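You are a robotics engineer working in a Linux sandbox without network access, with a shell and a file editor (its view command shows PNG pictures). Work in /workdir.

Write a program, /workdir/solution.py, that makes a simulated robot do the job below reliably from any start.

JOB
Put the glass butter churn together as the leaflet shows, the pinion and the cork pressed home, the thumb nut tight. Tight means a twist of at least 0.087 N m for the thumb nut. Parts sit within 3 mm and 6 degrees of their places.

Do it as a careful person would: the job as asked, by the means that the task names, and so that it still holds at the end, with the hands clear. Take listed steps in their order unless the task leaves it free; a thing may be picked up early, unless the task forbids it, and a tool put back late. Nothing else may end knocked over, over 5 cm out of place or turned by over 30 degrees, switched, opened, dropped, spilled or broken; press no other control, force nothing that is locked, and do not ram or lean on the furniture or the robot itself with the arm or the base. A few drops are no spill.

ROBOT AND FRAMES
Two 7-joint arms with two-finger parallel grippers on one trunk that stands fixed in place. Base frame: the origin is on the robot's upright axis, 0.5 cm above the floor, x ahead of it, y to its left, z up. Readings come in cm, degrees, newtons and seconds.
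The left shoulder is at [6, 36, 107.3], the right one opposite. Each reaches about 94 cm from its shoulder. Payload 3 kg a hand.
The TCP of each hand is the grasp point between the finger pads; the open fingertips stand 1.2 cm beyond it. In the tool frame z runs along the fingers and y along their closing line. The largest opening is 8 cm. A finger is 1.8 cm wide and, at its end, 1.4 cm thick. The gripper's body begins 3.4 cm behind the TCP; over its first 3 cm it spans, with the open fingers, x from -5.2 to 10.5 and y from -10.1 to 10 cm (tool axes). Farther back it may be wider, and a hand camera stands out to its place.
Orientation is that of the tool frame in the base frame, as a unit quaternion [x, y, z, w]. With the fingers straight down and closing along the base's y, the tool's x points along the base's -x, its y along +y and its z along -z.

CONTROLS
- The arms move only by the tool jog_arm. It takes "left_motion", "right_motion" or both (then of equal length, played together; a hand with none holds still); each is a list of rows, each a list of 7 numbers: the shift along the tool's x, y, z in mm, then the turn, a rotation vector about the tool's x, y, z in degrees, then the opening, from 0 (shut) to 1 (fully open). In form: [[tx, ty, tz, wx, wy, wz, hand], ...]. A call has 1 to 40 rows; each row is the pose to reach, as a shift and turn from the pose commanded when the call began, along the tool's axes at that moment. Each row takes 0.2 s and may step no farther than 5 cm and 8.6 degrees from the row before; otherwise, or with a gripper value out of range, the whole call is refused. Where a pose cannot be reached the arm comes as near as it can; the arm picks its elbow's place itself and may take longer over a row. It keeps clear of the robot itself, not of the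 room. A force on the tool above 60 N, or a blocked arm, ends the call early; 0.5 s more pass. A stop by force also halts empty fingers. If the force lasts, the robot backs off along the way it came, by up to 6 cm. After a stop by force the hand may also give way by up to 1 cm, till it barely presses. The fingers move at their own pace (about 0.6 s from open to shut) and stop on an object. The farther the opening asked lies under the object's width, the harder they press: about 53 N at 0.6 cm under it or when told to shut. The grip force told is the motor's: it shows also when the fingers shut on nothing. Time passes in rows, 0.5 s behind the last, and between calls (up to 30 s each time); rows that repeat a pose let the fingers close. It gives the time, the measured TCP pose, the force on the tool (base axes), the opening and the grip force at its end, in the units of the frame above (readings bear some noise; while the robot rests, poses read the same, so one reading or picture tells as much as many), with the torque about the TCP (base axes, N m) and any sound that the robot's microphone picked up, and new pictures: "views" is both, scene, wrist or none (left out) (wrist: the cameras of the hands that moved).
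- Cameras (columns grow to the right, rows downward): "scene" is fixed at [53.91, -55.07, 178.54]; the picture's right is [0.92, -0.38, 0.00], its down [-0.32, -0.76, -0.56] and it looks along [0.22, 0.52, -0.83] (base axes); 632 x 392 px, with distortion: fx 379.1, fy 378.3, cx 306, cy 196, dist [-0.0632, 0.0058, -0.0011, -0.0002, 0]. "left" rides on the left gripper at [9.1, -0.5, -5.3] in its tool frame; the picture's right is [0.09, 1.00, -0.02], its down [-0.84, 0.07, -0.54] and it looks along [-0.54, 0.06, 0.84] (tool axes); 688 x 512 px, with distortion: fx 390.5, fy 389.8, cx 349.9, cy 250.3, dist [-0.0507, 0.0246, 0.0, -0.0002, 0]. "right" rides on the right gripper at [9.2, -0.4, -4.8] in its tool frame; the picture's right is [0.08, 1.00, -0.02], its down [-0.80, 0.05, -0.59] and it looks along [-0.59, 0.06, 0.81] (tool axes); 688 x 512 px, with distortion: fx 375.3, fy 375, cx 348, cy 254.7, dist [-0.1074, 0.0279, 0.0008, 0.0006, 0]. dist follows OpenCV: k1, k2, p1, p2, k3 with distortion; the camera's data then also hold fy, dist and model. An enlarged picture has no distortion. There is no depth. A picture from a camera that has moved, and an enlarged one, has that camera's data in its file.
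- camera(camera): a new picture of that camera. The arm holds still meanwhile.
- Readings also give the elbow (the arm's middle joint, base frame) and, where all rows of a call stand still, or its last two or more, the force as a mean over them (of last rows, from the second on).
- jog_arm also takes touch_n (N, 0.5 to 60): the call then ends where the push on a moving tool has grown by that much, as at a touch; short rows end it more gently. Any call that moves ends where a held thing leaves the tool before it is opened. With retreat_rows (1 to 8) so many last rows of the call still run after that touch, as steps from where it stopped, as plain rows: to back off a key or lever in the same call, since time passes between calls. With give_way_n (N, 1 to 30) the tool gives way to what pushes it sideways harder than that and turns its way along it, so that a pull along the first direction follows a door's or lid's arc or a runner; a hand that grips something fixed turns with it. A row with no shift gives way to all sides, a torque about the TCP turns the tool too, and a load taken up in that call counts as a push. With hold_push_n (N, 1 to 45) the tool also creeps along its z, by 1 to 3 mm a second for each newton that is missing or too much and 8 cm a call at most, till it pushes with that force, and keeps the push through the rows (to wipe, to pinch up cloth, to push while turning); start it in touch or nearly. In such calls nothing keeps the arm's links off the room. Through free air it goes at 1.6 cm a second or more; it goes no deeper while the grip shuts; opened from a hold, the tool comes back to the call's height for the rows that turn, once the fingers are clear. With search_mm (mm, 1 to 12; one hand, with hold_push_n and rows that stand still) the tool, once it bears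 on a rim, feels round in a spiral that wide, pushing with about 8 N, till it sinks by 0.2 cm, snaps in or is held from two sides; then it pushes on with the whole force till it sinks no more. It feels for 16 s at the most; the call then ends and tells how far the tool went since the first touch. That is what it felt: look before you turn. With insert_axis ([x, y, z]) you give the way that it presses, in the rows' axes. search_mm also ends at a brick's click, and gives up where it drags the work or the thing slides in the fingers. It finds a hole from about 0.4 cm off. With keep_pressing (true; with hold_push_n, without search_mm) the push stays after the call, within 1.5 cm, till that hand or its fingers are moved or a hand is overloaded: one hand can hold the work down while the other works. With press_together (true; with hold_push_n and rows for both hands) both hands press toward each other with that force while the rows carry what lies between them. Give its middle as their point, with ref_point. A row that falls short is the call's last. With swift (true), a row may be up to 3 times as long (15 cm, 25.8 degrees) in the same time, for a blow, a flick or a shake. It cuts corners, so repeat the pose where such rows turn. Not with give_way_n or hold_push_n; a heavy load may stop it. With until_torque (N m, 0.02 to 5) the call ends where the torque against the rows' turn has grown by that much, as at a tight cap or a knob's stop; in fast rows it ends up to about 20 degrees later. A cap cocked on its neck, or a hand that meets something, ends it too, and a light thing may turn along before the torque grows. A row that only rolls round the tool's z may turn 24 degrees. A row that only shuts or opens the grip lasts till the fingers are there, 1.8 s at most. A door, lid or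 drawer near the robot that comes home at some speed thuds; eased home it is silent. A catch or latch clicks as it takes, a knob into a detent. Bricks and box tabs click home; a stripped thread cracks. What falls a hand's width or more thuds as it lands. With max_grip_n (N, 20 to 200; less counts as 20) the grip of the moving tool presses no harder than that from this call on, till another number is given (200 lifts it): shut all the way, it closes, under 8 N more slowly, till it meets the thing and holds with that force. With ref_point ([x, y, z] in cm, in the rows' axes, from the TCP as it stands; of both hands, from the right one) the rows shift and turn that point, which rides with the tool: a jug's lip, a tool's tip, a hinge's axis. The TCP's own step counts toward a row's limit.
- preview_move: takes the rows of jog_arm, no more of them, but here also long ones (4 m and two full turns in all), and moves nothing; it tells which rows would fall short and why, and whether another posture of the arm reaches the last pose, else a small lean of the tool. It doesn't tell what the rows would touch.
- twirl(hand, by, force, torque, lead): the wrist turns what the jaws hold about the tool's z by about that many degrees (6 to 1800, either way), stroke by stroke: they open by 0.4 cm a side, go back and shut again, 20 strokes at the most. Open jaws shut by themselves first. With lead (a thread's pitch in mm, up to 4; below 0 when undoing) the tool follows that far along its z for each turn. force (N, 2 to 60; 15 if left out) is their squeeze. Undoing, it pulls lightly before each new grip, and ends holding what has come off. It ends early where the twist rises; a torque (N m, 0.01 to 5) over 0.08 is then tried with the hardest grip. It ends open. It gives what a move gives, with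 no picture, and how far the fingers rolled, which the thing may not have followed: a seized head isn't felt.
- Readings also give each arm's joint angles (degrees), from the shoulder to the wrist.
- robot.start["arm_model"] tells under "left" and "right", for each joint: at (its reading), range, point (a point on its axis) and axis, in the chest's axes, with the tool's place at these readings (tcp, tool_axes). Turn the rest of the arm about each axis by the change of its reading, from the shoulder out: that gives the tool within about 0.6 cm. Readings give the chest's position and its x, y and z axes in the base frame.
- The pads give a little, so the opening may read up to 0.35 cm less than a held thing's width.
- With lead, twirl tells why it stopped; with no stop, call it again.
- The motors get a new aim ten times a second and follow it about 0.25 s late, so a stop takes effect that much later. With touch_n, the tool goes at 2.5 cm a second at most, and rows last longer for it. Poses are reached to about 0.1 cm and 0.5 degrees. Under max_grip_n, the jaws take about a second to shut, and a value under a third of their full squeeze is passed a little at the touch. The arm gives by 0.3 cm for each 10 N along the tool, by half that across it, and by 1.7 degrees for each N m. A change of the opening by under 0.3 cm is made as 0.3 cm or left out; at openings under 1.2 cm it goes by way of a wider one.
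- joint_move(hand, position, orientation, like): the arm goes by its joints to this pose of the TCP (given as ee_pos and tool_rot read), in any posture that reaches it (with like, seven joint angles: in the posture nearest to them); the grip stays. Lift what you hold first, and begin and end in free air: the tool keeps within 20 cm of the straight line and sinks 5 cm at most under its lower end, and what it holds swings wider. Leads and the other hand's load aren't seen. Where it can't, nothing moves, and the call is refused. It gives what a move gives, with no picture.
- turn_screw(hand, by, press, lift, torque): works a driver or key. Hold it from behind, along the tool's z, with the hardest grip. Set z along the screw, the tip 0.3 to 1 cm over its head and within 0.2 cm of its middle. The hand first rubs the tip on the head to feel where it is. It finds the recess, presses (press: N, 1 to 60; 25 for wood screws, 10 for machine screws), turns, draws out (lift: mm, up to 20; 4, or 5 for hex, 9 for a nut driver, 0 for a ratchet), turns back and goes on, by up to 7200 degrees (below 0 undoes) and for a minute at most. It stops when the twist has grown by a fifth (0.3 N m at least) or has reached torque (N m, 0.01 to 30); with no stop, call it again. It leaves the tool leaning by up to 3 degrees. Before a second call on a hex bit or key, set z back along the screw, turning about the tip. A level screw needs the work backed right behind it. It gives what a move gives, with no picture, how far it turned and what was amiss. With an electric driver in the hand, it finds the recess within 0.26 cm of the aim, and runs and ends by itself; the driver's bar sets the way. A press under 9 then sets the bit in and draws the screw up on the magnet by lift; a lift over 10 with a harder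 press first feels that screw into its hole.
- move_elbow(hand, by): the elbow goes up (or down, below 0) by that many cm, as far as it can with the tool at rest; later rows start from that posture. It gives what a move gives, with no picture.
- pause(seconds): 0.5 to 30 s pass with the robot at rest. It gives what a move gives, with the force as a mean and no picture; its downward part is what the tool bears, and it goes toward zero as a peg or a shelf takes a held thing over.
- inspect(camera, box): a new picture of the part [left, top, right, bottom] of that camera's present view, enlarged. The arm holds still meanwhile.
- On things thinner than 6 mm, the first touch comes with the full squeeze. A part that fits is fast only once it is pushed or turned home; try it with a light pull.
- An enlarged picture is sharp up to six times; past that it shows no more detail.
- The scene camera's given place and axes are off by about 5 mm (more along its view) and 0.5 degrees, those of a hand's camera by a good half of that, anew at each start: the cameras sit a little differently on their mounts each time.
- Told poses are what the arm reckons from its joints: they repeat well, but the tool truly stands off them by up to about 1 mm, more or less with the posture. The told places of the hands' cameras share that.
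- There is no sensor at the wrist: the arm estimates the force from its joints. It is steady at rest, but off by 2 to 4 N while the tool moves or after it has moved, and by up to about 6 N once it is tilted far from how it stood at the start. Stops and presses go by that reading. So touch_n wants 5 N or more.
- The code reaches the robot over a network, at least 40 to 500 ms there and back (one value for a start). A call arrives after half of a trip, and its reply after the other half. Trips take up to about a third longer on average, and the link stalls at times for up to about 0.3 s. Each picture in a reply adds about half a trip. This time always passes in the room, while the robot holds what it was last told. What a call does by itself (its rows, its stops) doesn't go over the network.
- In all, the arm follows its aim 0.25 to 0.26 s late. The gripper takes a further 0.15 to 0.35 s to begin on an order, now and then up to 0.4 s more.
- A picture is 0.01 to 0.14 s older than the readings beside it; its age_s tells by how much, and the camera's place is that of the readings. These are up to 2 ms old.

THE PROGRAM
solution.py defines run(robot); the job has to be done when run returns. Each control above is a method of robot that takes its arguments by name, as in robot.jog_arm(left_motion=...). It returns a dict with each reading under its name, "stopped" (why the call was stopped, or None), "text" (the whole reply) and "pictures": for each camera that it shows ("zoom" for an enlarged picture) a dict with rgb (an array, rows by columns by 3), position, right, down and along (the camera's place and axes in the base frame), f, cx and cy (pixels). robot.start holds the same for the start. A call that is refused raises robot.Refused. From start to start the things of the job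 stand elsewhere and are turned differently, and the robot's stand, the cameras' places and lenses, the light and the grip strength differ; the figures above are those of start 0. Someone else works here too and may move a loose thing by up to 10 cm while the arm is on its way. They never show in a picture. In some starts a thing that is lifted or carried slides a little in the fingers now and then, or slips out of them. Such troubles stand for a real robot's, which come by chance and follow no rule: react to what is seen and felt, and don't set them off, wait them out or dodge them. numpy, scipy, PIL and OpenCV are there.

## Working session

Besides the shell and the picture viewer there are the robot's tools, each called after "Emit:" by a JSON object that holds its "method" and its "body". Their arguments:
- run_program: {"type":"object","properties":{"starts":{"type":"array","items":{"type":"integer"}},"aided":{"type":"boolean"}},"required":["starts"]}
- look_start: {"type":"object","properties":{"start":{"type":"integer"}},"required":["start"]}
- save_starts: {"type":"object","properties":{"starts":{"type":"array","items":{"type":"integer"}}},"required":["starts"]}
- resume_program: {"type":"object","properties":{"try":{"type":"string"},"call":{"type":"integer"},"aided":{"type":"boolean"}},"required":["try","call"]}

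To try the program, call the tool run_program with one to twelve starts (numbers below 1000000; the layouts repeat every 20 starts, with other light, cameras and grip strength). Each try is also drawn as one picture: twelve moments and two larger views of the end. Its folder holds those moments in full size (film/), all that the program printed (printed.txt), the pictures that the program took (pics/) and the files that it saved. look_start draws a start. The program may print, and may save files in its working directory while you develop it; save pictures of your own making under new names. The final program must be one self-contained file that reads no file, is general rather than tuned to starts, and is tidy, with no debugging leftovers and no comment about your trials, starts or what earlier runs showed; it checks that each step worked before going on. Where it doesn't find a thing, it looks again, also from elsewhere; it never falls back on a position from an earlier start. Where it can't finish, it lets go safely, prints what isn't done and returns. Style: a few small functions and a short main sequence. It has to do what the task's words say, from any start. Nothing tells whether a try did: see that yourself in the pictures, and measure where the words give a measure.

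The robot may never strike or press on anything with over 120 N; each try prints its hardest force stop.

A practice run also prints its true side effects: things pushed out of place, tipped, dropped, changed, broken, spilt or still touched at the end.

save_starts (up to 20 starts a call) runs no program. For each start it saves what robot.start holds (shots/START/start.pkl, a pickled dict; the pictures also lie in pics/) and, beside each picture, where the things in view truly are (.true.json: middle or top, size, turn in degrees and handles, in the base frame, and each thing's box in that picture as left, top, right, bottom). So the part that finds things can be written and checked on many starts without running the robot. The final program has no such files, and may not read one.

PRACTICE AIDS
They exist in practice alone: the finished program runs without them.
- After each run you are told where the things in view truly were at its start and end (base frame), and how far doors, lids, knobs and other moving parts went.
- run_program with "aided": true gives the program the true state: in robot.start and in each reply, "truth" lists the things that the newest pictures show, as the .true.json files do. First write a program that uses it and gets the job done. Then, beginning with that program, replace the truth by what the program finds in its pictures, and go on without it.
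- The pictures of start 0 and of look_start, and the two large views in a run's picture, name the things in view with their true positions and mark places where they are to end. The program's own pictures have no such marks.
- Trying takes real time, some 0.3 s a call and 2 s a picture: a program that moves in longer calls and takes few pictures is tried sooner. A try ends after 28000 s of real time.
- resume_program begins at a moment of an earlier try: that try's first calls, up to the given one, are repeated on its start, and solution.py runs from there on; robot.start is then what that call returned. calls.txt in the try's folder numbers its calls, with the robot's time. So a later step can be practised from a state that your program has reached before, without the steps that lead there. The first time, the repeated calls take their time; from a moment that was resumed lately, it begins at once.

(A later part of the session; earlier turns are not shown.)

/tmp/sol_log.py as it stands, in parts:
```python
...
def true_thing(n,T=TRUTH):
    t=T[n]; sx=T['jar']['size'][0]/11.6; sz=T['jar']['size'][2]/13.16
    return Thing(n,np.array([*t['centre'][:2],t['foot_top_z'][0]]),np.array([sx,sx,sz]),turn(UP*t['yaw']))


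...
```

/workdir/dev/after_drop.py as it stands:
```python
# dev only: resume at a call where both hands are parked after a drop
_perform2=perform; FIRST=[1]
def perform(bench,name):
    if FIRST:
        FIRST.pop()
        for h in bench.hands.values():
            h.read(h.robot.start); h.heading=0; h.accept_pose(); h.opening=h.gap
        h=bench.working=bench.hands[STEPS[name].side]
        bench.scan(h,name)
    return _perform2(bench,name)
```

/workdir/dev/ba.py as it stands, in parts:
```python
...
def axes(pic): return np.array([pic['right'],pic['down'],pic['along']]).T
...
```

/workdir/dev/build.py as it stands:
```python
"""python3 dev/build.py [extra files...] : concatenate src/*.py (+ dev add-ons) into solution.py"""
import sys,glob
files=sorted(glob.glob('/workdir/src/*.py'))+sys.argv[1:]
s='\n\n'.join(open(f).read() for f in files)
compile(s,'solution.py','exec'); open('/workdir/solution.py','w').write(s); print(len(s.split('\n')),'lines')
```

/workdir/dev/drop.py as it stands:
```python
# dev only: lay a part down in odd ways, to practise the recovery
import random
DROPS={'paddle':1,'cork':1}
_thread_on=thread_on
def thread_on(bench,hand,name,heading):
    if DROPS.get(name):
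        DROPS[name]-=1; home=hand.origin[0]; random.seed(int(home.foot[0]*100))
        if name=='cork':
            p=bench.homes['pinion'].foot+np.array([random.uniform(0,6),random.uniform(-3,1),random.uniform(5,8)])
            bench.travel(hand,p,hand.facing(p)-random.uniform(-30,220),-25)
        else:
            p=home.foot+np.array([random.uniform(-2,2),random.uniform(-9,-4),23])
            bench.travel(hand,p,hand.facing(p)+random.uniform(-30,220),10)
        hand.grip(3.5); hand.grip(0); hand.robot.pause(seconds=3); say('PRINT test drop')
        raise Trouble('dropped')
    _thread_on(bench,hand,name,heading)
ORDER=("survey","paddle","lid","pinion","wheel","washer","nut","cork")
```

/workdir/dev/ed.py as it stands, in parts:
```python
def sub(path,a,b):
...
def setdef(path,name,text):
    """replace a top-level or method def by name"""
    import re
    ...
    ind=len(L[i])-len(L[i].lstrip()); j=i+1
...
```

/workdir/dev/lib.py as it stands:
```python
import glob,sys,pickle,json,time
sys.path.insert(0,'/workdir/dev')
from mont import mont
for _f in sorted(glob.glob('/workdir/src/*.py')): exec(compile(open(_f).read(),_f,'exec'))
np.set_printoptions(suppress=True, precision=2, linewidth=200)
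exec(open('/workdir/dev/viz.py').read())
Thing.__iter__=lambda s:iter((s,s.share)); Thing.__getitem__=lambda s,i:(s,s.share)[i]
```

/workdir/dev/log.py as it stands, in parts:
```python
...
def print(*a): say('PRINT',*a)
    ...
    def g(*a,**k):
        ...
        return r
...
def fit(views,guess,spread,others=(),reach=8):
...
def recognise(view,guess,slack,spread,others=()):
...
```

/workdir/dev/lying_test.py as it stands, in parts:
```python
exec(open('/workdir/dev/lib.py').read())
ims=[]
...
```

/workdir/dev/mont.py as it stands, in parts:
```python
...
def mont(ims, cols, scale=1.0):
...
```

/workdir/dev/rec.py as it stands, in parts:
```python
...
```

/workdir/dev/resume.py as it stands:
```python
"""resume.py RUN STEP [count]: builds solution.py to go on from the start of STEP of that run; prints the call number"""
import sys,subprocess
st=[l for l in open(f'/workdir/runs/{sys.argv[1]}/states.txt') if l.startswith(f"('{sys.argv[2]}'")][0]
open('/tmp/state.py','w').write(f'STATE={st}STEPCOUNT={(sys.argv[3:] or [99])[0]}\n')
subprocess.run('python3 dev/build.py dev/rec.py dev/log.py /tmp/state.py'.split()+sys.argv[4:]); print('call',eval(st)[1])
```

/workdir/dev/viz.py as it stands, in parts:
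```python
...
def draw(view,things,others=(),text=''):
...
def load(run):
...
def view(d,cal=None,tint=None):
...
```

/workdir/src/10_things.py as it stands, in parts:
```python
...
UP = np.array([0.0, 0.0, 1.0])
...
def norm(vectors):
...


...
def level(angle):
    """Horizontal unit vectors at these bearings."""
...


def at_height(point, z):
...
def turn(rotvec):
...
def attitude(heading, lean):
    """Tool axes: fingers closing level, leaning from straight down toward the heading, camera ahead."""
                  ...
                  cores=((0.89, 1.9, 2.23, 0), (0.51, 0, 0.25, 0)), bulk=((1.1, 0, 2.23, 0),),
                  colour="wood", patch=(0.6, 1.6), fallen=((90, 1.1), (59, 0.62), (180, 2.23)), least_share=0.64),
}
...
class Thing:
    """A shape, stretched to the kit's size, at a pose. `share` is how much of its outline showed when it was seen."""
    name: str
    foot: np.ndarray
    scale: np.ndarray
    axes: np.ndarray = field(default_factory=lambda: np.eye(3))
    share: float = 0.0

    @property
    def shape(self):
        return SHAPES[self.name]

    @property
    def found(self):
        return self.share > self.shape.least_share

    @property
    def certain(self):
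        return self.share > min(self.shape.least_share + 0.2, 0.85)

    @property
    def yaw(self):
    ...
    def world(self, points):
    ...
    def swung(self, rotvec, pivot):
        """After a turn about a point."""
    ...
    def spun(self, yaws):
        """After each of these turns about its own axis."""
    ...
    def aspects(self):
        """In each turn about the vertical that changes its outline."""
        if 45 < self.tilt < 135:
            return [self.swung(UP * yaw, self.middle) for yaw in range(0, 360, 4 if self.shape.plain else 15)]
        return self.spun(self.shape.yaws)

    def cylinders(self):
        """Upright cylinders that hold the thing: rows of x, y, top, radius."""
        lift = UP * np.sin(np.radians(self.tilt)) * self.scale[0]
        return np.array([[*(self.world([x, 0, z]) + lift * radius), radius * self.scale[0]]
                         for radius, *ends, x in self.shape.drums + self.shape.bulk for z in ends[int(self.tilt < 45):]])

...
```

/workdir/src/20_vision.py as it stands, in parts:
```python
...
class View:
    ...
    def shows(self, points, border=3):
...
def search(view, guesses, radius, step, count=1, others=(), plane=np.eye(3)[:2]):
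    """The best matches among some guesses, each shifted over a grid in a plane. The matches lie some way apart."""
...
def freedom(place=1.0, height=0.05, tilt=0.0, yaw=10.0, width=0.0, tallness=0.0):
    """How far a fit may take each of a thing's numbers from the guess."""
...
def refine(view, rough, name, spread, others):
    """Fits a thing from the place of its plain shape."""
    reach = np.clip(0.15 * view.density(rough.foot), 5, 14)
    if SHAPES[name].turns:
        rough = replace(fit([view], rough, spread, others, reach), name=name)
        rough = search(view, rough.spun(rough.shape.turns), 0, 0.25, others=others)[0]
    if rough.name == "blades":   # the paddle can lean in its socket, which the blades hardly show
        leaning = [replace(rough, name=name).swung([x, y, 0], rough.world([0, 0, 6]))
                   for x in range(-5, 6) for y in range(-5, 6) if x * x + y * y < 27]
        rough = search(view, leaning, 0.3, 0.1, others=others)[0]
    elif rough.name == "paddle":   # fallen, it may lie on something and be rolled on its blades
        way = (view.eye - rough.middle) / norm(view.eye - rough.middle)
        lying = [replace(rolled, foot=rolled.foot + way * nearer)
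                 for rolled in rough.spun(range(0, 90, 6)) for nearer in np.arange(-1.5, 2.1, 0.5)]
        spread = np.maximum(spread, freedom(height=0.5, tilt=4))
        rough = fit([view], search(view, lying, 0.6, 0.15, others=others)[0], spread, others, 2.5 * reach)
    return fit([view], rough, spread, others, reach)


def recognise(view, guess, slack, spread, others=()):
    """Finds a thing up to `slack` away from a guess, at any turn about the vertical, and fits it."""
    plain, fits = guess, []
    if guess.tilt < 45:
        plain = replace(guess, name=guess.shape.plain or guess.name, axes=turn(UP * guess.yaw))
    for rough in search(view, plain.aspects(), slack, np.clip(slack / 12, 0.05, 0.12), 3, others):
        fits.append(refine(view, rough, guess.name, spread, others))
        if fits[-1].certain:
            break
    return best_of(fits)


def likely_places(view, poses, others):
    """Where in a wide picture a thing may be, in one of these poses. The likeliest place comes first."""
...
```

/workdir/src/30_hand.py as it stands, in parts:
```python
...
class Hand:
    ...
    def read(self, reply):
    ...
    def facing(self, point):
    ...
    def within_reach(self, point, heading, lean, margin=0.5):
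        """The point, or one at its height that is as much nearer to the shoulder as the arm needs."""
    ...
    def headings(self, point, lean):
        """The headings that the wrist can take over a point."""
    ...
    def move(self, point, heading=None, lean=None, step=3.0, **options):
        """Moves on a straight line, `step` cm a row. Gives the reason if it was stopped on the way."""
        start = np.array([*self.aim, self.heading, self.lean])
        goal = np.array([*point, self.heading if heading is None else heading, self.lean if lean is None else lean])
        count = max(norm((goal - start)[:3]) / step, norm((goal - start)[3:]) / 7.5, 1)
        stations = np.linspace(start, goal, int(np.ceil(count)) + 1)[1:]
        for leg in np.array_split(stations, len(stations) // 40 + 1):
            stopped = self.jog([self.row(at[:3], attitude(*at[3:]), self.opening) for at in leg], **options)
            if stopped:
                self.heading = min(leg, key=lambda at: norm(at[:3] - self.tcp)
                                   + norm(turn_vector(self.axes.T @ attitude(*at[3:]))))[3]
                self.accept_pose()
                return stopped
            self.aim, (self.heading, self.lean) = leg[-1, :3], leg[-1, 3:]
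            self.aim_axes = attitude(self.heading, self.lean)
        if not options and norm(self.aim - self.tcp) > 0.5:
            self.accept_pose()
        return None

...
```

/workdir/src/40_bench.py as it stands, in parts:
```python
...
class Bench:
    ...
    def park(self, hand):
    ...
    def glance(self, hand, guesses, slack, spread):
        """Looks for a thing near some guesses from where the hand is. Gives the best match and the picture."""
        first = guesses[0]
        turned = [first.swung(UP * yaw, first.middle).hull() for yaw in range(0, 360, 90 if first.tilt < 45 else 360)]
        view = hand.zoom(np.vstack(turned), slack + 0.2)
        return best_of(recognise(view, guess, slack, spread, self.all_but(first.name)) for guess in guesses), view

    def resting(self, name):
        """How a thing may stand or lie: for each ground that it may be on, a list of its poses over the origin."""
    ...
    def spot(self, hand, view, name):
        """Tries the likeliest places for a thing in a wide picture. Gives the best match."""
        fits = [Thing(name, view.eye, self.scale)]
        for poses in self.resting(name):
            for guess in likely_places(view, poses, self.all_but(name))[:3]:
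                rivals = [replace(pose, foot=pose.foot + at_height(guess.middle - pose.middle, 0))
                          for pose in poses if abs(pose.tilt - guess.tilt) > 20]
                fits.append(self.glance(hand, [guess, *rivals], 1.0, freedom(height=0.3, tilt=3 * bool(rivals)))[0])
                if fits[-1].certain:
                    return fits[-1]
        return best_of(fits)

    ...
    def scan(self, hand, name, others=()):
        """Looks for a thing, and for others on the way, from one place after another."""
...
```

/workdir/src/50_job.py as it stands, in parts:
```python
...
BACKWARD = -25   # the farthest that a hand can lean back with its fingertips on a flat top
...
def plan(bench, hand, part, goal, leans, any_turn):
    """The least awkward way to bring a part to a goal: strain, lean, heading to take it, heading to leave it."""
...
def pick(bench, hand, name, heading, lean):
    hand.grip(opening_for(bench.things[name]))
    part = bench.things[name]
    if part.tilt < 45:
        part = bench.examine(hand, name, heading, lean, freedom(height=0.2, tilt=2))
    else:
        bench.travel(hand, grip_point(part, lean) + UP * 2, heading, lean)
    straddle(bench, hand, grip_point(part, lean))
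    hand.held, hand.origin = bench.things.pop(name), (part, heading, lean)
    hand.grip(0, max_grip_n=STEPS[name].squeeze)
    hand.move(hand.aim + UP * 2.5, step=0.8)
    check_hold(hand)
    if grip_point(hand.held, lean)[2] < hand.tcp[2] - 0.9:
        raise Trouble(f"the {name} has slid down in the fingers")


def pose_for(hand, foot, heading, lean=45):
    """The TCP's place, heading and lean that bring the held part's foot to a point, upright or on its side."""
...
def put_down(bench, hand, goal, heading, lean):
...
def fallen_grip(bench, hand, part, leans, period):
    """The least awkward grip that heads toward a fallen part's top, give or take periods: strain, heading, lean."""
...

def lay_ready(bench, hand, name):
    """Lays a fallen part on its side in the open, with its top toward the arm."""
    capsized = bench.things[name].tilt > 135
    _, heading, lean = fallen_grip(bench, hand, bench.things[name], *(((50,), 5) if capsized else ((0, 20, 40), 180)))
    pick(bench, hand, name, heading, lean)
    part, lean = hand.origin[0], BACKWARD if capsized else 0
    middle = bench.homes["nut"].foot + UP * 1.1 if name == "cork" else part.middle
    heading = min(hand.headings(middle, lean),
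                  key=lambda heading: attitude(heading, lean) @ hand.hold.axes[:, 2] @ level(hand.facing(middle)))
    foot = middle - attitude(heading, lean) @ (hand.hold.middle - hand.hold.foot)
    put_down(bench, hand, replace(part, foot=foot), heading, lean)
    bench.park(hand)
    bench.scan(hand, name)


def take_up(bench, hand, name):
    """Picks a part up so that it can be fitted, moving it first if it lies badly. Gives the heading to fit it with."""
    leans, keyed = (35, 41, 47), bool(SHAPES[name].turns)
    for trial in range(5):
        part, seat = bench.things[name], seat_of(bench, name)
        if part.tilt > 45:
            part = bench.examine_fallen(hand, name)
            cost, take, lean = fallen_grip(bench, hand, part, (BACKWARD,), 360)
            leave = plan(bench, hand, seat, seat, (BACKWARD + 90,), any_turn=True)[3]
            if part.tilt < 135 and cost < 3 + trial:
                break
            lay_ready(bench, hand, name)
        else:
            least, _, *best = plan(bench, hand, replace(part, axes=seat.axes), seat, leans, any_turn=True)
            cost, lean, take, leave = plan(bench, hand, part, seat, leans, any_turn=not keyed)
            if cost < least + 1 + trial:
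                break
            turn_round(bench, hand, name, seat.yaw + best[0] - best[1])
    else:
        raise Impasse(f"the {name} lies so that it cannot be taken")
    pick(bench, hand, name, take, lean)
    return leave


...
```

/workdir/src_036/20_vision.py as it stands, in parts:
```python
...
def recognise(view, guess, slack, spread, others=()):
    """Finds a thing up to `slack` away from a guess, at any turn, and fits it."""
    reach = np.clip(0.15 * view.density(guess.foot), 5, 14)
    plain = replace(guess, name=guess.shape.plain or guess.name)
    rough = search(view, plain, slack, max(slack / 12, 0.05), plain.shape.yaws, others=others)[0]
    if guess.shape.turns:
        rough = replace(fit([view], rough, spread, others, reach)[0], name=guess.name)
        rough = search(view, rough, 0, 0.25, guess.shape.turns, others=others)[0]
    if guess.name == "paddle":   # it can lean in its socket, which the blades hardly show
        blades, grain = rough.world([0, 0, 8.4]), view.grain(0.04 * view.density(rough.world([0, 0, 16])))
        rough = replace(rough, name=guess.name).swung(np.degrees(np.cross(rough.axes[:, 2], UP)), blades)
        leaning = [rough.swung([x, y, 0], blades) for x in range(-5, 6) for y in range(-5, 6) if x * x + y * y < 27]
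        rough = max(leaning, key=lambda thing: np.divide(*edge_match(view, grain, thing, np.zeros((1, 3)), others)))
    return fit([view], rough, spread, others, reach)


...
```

View /tmp/a.png

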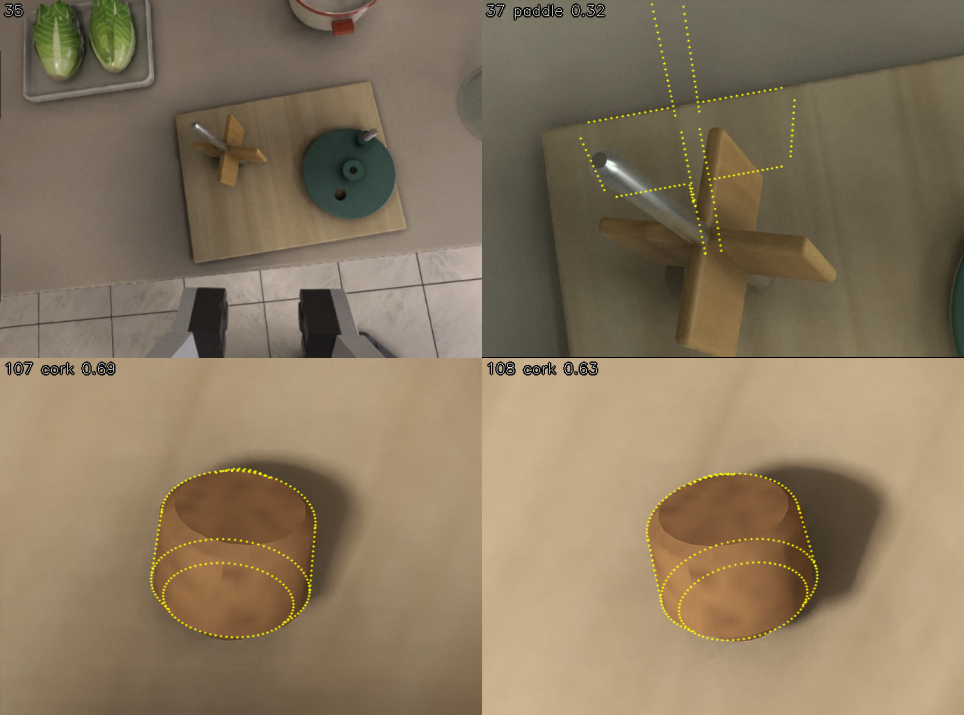

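```bash
cd /workdir && grep -n "45\b" src/*.py | grep tilt | cut -c1-150; python3 - <<'E'
exec(open('dev/ed.py').read())
import re
sub('t','''    @property
    def middle(self):''','''    @property
    def upright(self):
        return self.tilt < 30

    @property
    def middle(self):''')
sub('t','if 45 < self.tilt < 135:','if 30 < self.tilt < 150:')
sub('t','ends[int(self.tilt < 45):]','ends[int(self.upright):]')
sub('t','(59, 0.62), (180','(60, 0.62), (45, 0.37), (180')
sub('v','if guess.tilt < 45:','if guess.upright:')
sub('b','90 if first.tilt < 45 else 360','90 if first.upright else 360')
sub('j','if part.tilt < 45:','if part.upright:')
sub('j','if part.tilt > 45:','if not part.upright:')
sub('t','if part.tilt > 45:','if not part.upright:')
sub('b','if abs(pose.tilt - guess.tilt) > 20]','if abs(pose.tilt - guess.tilt) > 5]')
sub('v','''        leaning = [replace(rough, name=name).swung([x, y, 0], rough.world([0, 0, 6]))
                   for x in range(-5, 6) for y in range(-5, 6) if x * x + y * y < 27]
        rough = search(view, leaning, 0.3, 0.1, others=others)[0]
''','''        most = max(5, int(5 * spread[3]))
        leaning = [replace(rough, name=name).swung([x, y, 0], rough.middle)
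                   for x in range(-most, most + 1) for y in range(-most, most + 1) if np.hypot(x, y) < most + 0.2]
        rough = search(view, leaning, 0.3, 0.1, others=others)[0]
''')
E
cat > /tmp/t.py <<'E'
exec(open('/workdir/dev/lib.py').read())
R=load('042_start93'); ims=[]
T=R[37]['T']; j=true_thing('jar',T); c=np.array(T['paddle']['centre'])
b=object.__new__(Bench); b.things={'paddle':0}; b.fitted=[]; b.counter=j.foot[2]; b.scale=j.scale; poses=b.resting('paddle')[0]
for i,d in enumerate(R):
    if i<35 or i>60: continue
    v=view(d)
    if not v.shows(c,40): continue
    t0=time.time()
    if 'dist' in d['pic']:
        G=likely_places(v,poses,[]); print(i,'wide',[(round(norm((g.middle-c)[:2]),1),round(g.tilt),round(g.share,2)) for g in G])
    else:
        t=recognise(v,replace(poses[0],foot=at_height([79.3,23.3],poses[0].foot[2])),2,freedom(height=.3,tilt=3)); print(i,round(t.share,2),t.world(UP*8.2)-c,round(t.tilt),round(time.time()-t0,1))
E
python3 /tmp/t.py
```

```text
src/10_things.py:191:        if 45 < self.tilt < 135:
src/10_things.py:199:                         for radius, *ends, x in self.shape.drums + self.shape.bulk for z in ends[int(self.tilt < 45):]])
src/10_things.py:240:    if part.tilt > 45:
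src/20_vision.py:286:    if guess.tilt < 45:
src/40_bench.py:88:        turned = [first.swung(UP * yaw, first.middle).hull() for yaw in range(0, 360, 90 if first.tilt < 45 else 360)]
src/40_bench.py:102:                       turn([0, tilt, 0]) @ turn(UP * 45)) for tilt, foot in ways] for ground in grounds]
src/50_job.py:94:    if part.tilt < 45:
src/50_job.py:174:        if part.tilt > 45:
35 wide [(np.float64(2.2), 90, np.float64(0.44)), (np.float64(0.0), 0, np.float64(0.4)), (np.float64(2.0), 0, np.float64(0.39)), (np.float64(3.6), 90, np.float64(0.39)), (np.float64(0.4), 90, np.float64(0.35)), (np.float64(2.2), 0, np.float64(0.23))]
36 0.57 [0.06 0.02 0.08] 5 3.7
37 0.55 [ 0.01 -0.02  0.1 ] 5 4.0
38 0.52 [ 0.06  0.03 -0.01] 6 3.9
39 0.53 [ 0.07  0.04 -0.03] 7 4.1
40 0.56 [0.07 0.03 0.06] 7 4.1
41 0.51 [ 0.09  0.04 -0.03] 7 3.9
42 0.63 [ 0.06  0.06 -0.05] 7 3.9
43 0.55 [ 0.01 -0.04  0.08] 5 4.1
44 0.54 [ 0.07  0.04 -0.01] 7 4.0
45 wide [(np.float64(2.4), 0, np.float64(0.43)), (np.float64(0.8), 90, np.float64(0.37)), (np.float64(0.1), 0, np.float64(0.36)), (np.float64(2.5), 0, np.float64(0.34)), (np.float64(2.0), 90, np.float64(0.33)), (np.float64(3.4), 90, np.float64(0.31))]
46 0.51 [-0.02 -0.24  0.04] 4 4.1
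47 0.51 [-0.1  -0.34  0.16] 4 4.0
48 0.57 [-0.1  -0.33  0.11] 4 4.1
49 0.52 [-0.03 -0.25  0.04] 4 4.1
50 0.5 [-0.06 -0.3   0.1 ] 4 4.1
51 0.57 [0.08 0.01 0.07] 6 4.1
52 0.57 [-0.05 -0.32  0.09] 4 4.4
53 0.49 [-0.13 -0.35  0.07] 5 4.2
54 0.49 [-0.05 -0.31  0.04] 4 4.4
55 0.63 [-0.09 -0.37  0.08] 2 4.3
56 wide [(np.float64(0.2), 0, np.float64(0.45)), (np.float64(3.4), 90, np.float64(0.43)), (np.float64(3.6), 90, np.float64(0.37)), (np.float64(0.7), 90, np.float64(0.35)), (np.float64(2.0), 0, np.float64(0.33)), (np.float64(2.5), 0, np.float64(0.28))]
57 0.49 [-0.01 -0.21  0.04] 5 4.2
58 0.5 [-0.05 -0.24  0.16] 5 4.0
59 0.54 [-0.03 -0.31  0.06] 4 4.0
60 0.53 [ 0.03 -0.02  0.08] 5 4.0
```

```bash
cd /workdir && cat > /tmp/t2.py <<'E'
exec(open('/workdir/dev/lib.py').read())
R=load('042_start93'); ims=[]
T=R[37]['T']; j=true_thing('jar',T); c=np.array(T['paddle']['centre']); print(T['paddle'],j.scale)
for i in (37,46):
    v=view(R[i]); g=Thing('paddle',np.array([79.3,23.3,85.9]),j.scale)
    t=recognise(v,g,2,freedom(height=.3,tilt=3)); ims.append(draw(v,[t],text=f'{t.share:.2f}')); print(t.foot,t.yaw%90,t.axes[:,2])
    G=[x.swung([-10.8,2,0],g.foot) for x in g.spun(range(0,90,2))]
    t=fit([v],search(v,G,.8,.1)[0],freedom(height=.3,tilt=3),reach=8); ims.append(draw(v,[t],text=f'{t.share:.2f}')); print(t.foot,t.yaw%90,t.axes[:,2])
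cv2.imwrite('/tmp/a.png',mont(ims,2,.7))
E
python3 /tmp/t2.py
```

```text
{'name': 'churn paddle', 'centre': [79.5, 24.8, 93.3], 'size': [6.8, 6.8, 14.8], 'yaw': 161.0, 'tilt': 11, 'foot_top_z': [85.3, 101.3]} [0.94 0.94 0.9 ]
[79.71 24.14 85.91] 72.99966745893698 [-0.03  0.05  1.  ]
[79.44 23.46 86.21] 70.90598951404792 [0.01 0.18 0.98]
[79.57 23.7  86.07] 71.98677995661753 [-0.02  0.1   0.99]
[79.49 23.45 86.05] 70.92766238861672 [0.01 0.19 0.98]
```

View /tmp/a.png

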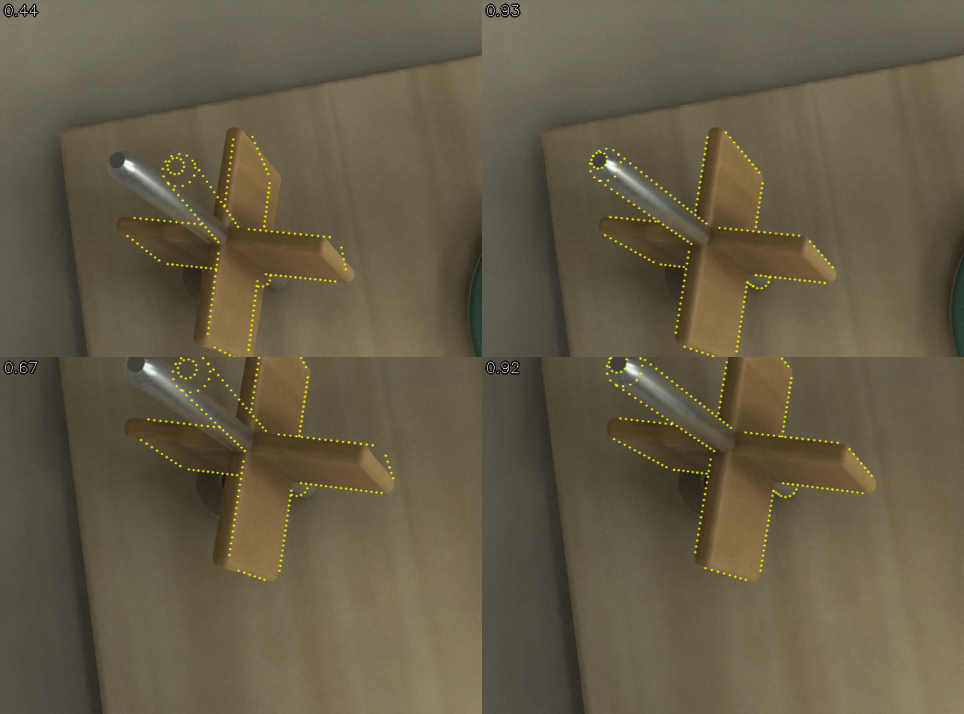

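```bash
cd /workdir && python3 - <<'E'
exec(open('dev/ed.py').read())
sub('v','''        most = max(5, int(5 * spread[3]))
        leaning = [replace(rough, name=name).swung([x, y, 0], rough.middle)
                   for x in range(-most, most + 1) for y in range(-most, most + 1) if np.hypot(x, y) < most + 0.2]
        rough = search(view, leaning, 0.3, 0.1, others=others)[0]
''','''        for step in (2.5, 1) if spread[3] > 2.5 else (1,):
            leaning = [replace(rough, name=name).swung([x * step, y * step, 0], rough.world(UP * 6))
                       for x in range(-6, 7) for y in range(-6, 7) if np.hypot(x, y) < 4.2 + step]
            rough = search(view, leaning, 0.3 * step, 0.05 + 0.05 * step, others=others)[0]
''')
sub('v','''        plain = replace(guess, name=guess.shape.plain or guess.name, axes=turn(UP * guess.yaw))
''','''        plain = replace(guess, name=guess.shape.plain or guess.name)
    if guess.tilt < 6:
        plain.axes = turn(UP * guess.yaw)
''')
# stations within reach
sub('h','''        for leg in np.array_split''','''        for station in stations[:-1]:
            station[:3] = self.within_reach(station[:3], *station[3:], margin=0.2)
        for leg in np.array_split''')
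setdef('j','lay_ready','''
def lay_ready(bench, hand, name):
    """Lays a fallen part on its side in the open, with its top toward the arm."""
    capsized = bench.things[name].tilt > 150
    _, heading, lean = fallen_grip(bench, hand, bench.things[name], *(((50,), 5) if capsized else ((0, 20, 40), 180)))
    pick(bench, hand, name, heading, lean)
    lean = pose_for(hand, hand.tcp, heading, BACKWARD if capsized else 0)[2]
    middle = bench.homes["nut"].foot + UP * 1.1 if name == "cork" else bench.homes[name].foot + [-4, 8, 2]
    heading = min(hand.headings(middle, 0),
                  key=lambda heading: attitude(heading, lean) @ hand.hold.axes[:, 2] @ level(hand.facing(middle)))
    foot = middle - attitude(heading, lean) @ (hand.hold.middle - hand.hold.foot)
    put_down(bench, hand, replace(hand.held, foot=foot), heading, lean)
    bench.park(hand)
    bench.scan(hand, name)
''')
sub('j','''            cost, take, lean = fallen_grip(bench, hand, part, (BACKWARD,), 360)
            leave = plan(bench, hand, seat, seat, (BACKWARD + 90,), any_turn=True)[3]
            if part.tilt < 135 and cost < 3 + trial:
''','''            cost, take, lean = fallen_grip(bench, hand, part, (max(BACKWARD, 40 - part.tilt),), 360)
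            leave = plan(bench, hand, seat, seat, (lean + min(part.tilt, 90),), any_turn=True)[3]
            if part.tilt < 150 and cost < 3 + trial:
''')
E
sed -i "s/,2,freedom/,1.5,freedom/; s/79.3,23.3\]/79.5,24.3]/; s/i>60/i>50/" /tmp/t.py; python3 /tmp/t.py | grep -v wide
```

```text
36 0.9 [0.01 0.02 0.18] 11 0.7
37 0.92 [-0.01  0.02  0.22] 11 0.7
38 0.94 [0.   0.02 0.2 ] 11 0.7
39 0.89 [-0.01  0.02  0.24] 11 0.7
40 0.92 [0.01 0.02 0.18] 11 0.7
41 0.92 [0.   0.02 0.2 ] 11 0.7
42 0.92 [0.01 0.02 0.18] 11 0.8
43 0.92 [0.   0.02 0.2 ] 11 0.8
44 0.92 [0.   0.02 0.2 ] 11 0.8
46 0.93 [0.05 0.02 0.09] 11 0.8
47 0.94 [0.02 0.01 0.18] 11 1.2
48 0.92 [0.03 0.01 0.17] 11 0.7
49 0.93 [0.02 0.01 0.19] 11 1.2
50 0.91 [0.03 0.01 0.17] 11 0.8
```

```bash
cd /workdir; grep -n "> scan" runs/042_start93/log.txt | head -3; python3 dev/resume.py 042_start93 paddle 2 dev/after_drop.py
```

```text
9:  18 #17 > scan   paddle jar
43:  75 #70  > scan   paddle
71: 166 #97  > scan   paddle
1544 lines
call 50
```

Emit:
{"method": "resume_program", "body": {"try": "042_start93", "call": 70, "aided": true}}

```text
start 93: the program ran to its end; ended at 180 s after 75 calls; force stops 0; side effects: none; picture: runs/043_start93/film.png
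truly, at the start (base frame, cm): butter churn jar middle [80.8, -9.3, 91.0], turned -133.0 degrees; churn paddle middle [79.2, 23.3, 93.4], turned 158.0 degrees; churn lid middle [75.7, 11.6, 88.6], turned -33.0 degrees; crank wheel middle [77.5, -35.2, 89.9], turned 143.0 degrees; steel washer middle [79.3, -44.0, 87.1], turned -7.0 degrees; cork bung middle [81.5, -26.3, 87.2], turned -7.0 degrees; brass pinion middle [73.1, -28.4, 86.8], turned -28.0 degrees; thumb nut middle [71.8, -42.7, 86.8], turned 178.0 degrees; churn lid board middle [77.7, 18.6, 86.7], turned -90.0 degrees; churn gear board middle [75.7, -35.0, 86.0], turned -97.0 degrees
truly, at the end (base frame, cm): butter churn jar middle [80.9, -9.2, 91.0], turned -133.0 degrees; churn paddle middle [80.9, -9.2, 93.4], turned 142.0 degrees; churn lid middle [81.0, -9.2, 98.7], turned 14.0 degrees; crank wheel middle [77.5, -35.2, 89.9], turned 143.0 degrees; steel washer middle [79.3, -44.0, 87.1], turned -7.0 degrees; cork bung middle [81.5, -26.3, 87.2], turned -7.0 degrees; brass pinion middle [73.1, -28.4, 86.8], turned -28.0 degrees; thumb nut middle [71.8, -42.7, 86.8], turned 178.0 degrees; churn gear board middle [75.7, -35.0, 86.0], turned -97.0 degrees; churn lid board middle [78.0, 20.3, 86.7], turned -90.0 degrees
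truly, parts that move: linen unit top drawer slides from 0 (shut) to 565 (open) mm: 0 at the start, 0 to 0 on the way, 0 at the end; kitchen scale tare button slides from 0 (shut) to 2 (open) mm: -0 at the start, -0 to -0 on the way, -0 at the end; salad spinner crank turns from 0 (shut) to 360 (open) degrees: -0 at the start, -0 to -0 on the way, -0 at the end; fruit dryer heat dial turns from 0 (shut) to 210 (open) degrees: 0 at the start, 0 to 0 on the way, 0 at the end; larder cupboard drawer slides from 0 (shut) to 565 (open) mm: 0 at the start, 0 to 0 on the way, 0 at the end; fruit dryer top tray slides from 0 (shut) to 149 (open) mm: 0 at the start, 0 to 0 on the way, 0 at the end; linen unit second drawer slides from 0 (shut) to 565 (open) mm: 0 at the start, 0 to 0 on the way, 0 at the end
```

```bash
cd /workdir && grep -v "rest_at\|settle\| plan " runs/043_start93/log.txt | tr -s ' ' | cut -c1-130 | sed 's/true \[.*//' | head -24; python3 dev/build.py dev/rec.py dev/log.py dev/drop.py
```

```text
 0 #50 > scan paddle
 79 #53 glance paddle[79.45 23.44 86.18] y71 t10.4 ERR[-0.05 -1.36 0.88] y-90 t11 v1 (paddle q0.93)
 79 #53 > install paddle
 79 #53 is_seated False 
 79 #53 > pick paddle -9.70 41
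 91 #56 glance paddle[79.45 23.44 86.08] y71 t10.7 ERR[-0.05 -1.36 0.78] y-90 t11 v2 (paddle q0.95)
 93 #58 glance paddle[79.44 23.43 86.05] y71 t10.7 ERR[-0.06 -1.37 0.75] y-90 t11 v3 (paddle q0.86)
 93 #58 examine paddle[79.44 23.42 85.92] y71 t10.8 ERR[-0.06 -1.38 0.62] y-90 t11 
 100 #64 check_hold paddle[79.56 25.97 88.35] y74 t0.6 ERR[-0.04 -0.03 0.05] y-90 t1 q0.92 v[4] gap 0.69 in hand [-9.15 0.16 10.52
 100 #64 > thread_on paddle -31.19
 105 #68 glance jar[80.91 -9.3 85.06] y45 t0.0 ERR[ 0.11 -0. -0.04] y178 t0 v5 (jar q0.88)
 105 #68 find_entry [80.91 -9.3 88.01] ('q0.88 v[5]', array([80.8 , -9.3 , 88.04]))
 107 #70 check_hold paddle[80.99 -9.21 97.65] y52 t0.4 ERR[-0.01 -0.01 0.15] y-90 t0 q0.92 v[6] gap 0.69 in hand [-9.08 0.19 10.49
 117 #75 jog {'touch_n'} row 13 (left hand): touch [ 80.89 -9.16 100. ] f [-0.7, 0.8, 1.0] gap 0.69
 117 #75 lower 0.16 
 121 #80 glance paddle[80.89 -9.18 86.11] y52 t0.2 ERR[0.09 0.02 0.11] y-90 t0 v7 (paddle q0.93)
 121 #80 is_seated True SEAT paddle [-0.02 0.12 0.14] 0.2
 121 #80 > install lid
 121 #80 is_seated False 
 121 #80 > pick lid -59.32 35
 128 #84 glance lid[75.99 12.43 85.88] y-21 t1.0 ERR[-0.01 -0.77 -0.12] y12 t0 v8 (lid q0.28) 
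 128 #84 PRINT trouble: the lid is not where it was
 128 #84 > recover lid
 132 #86 > scan lid
1547 lines
```

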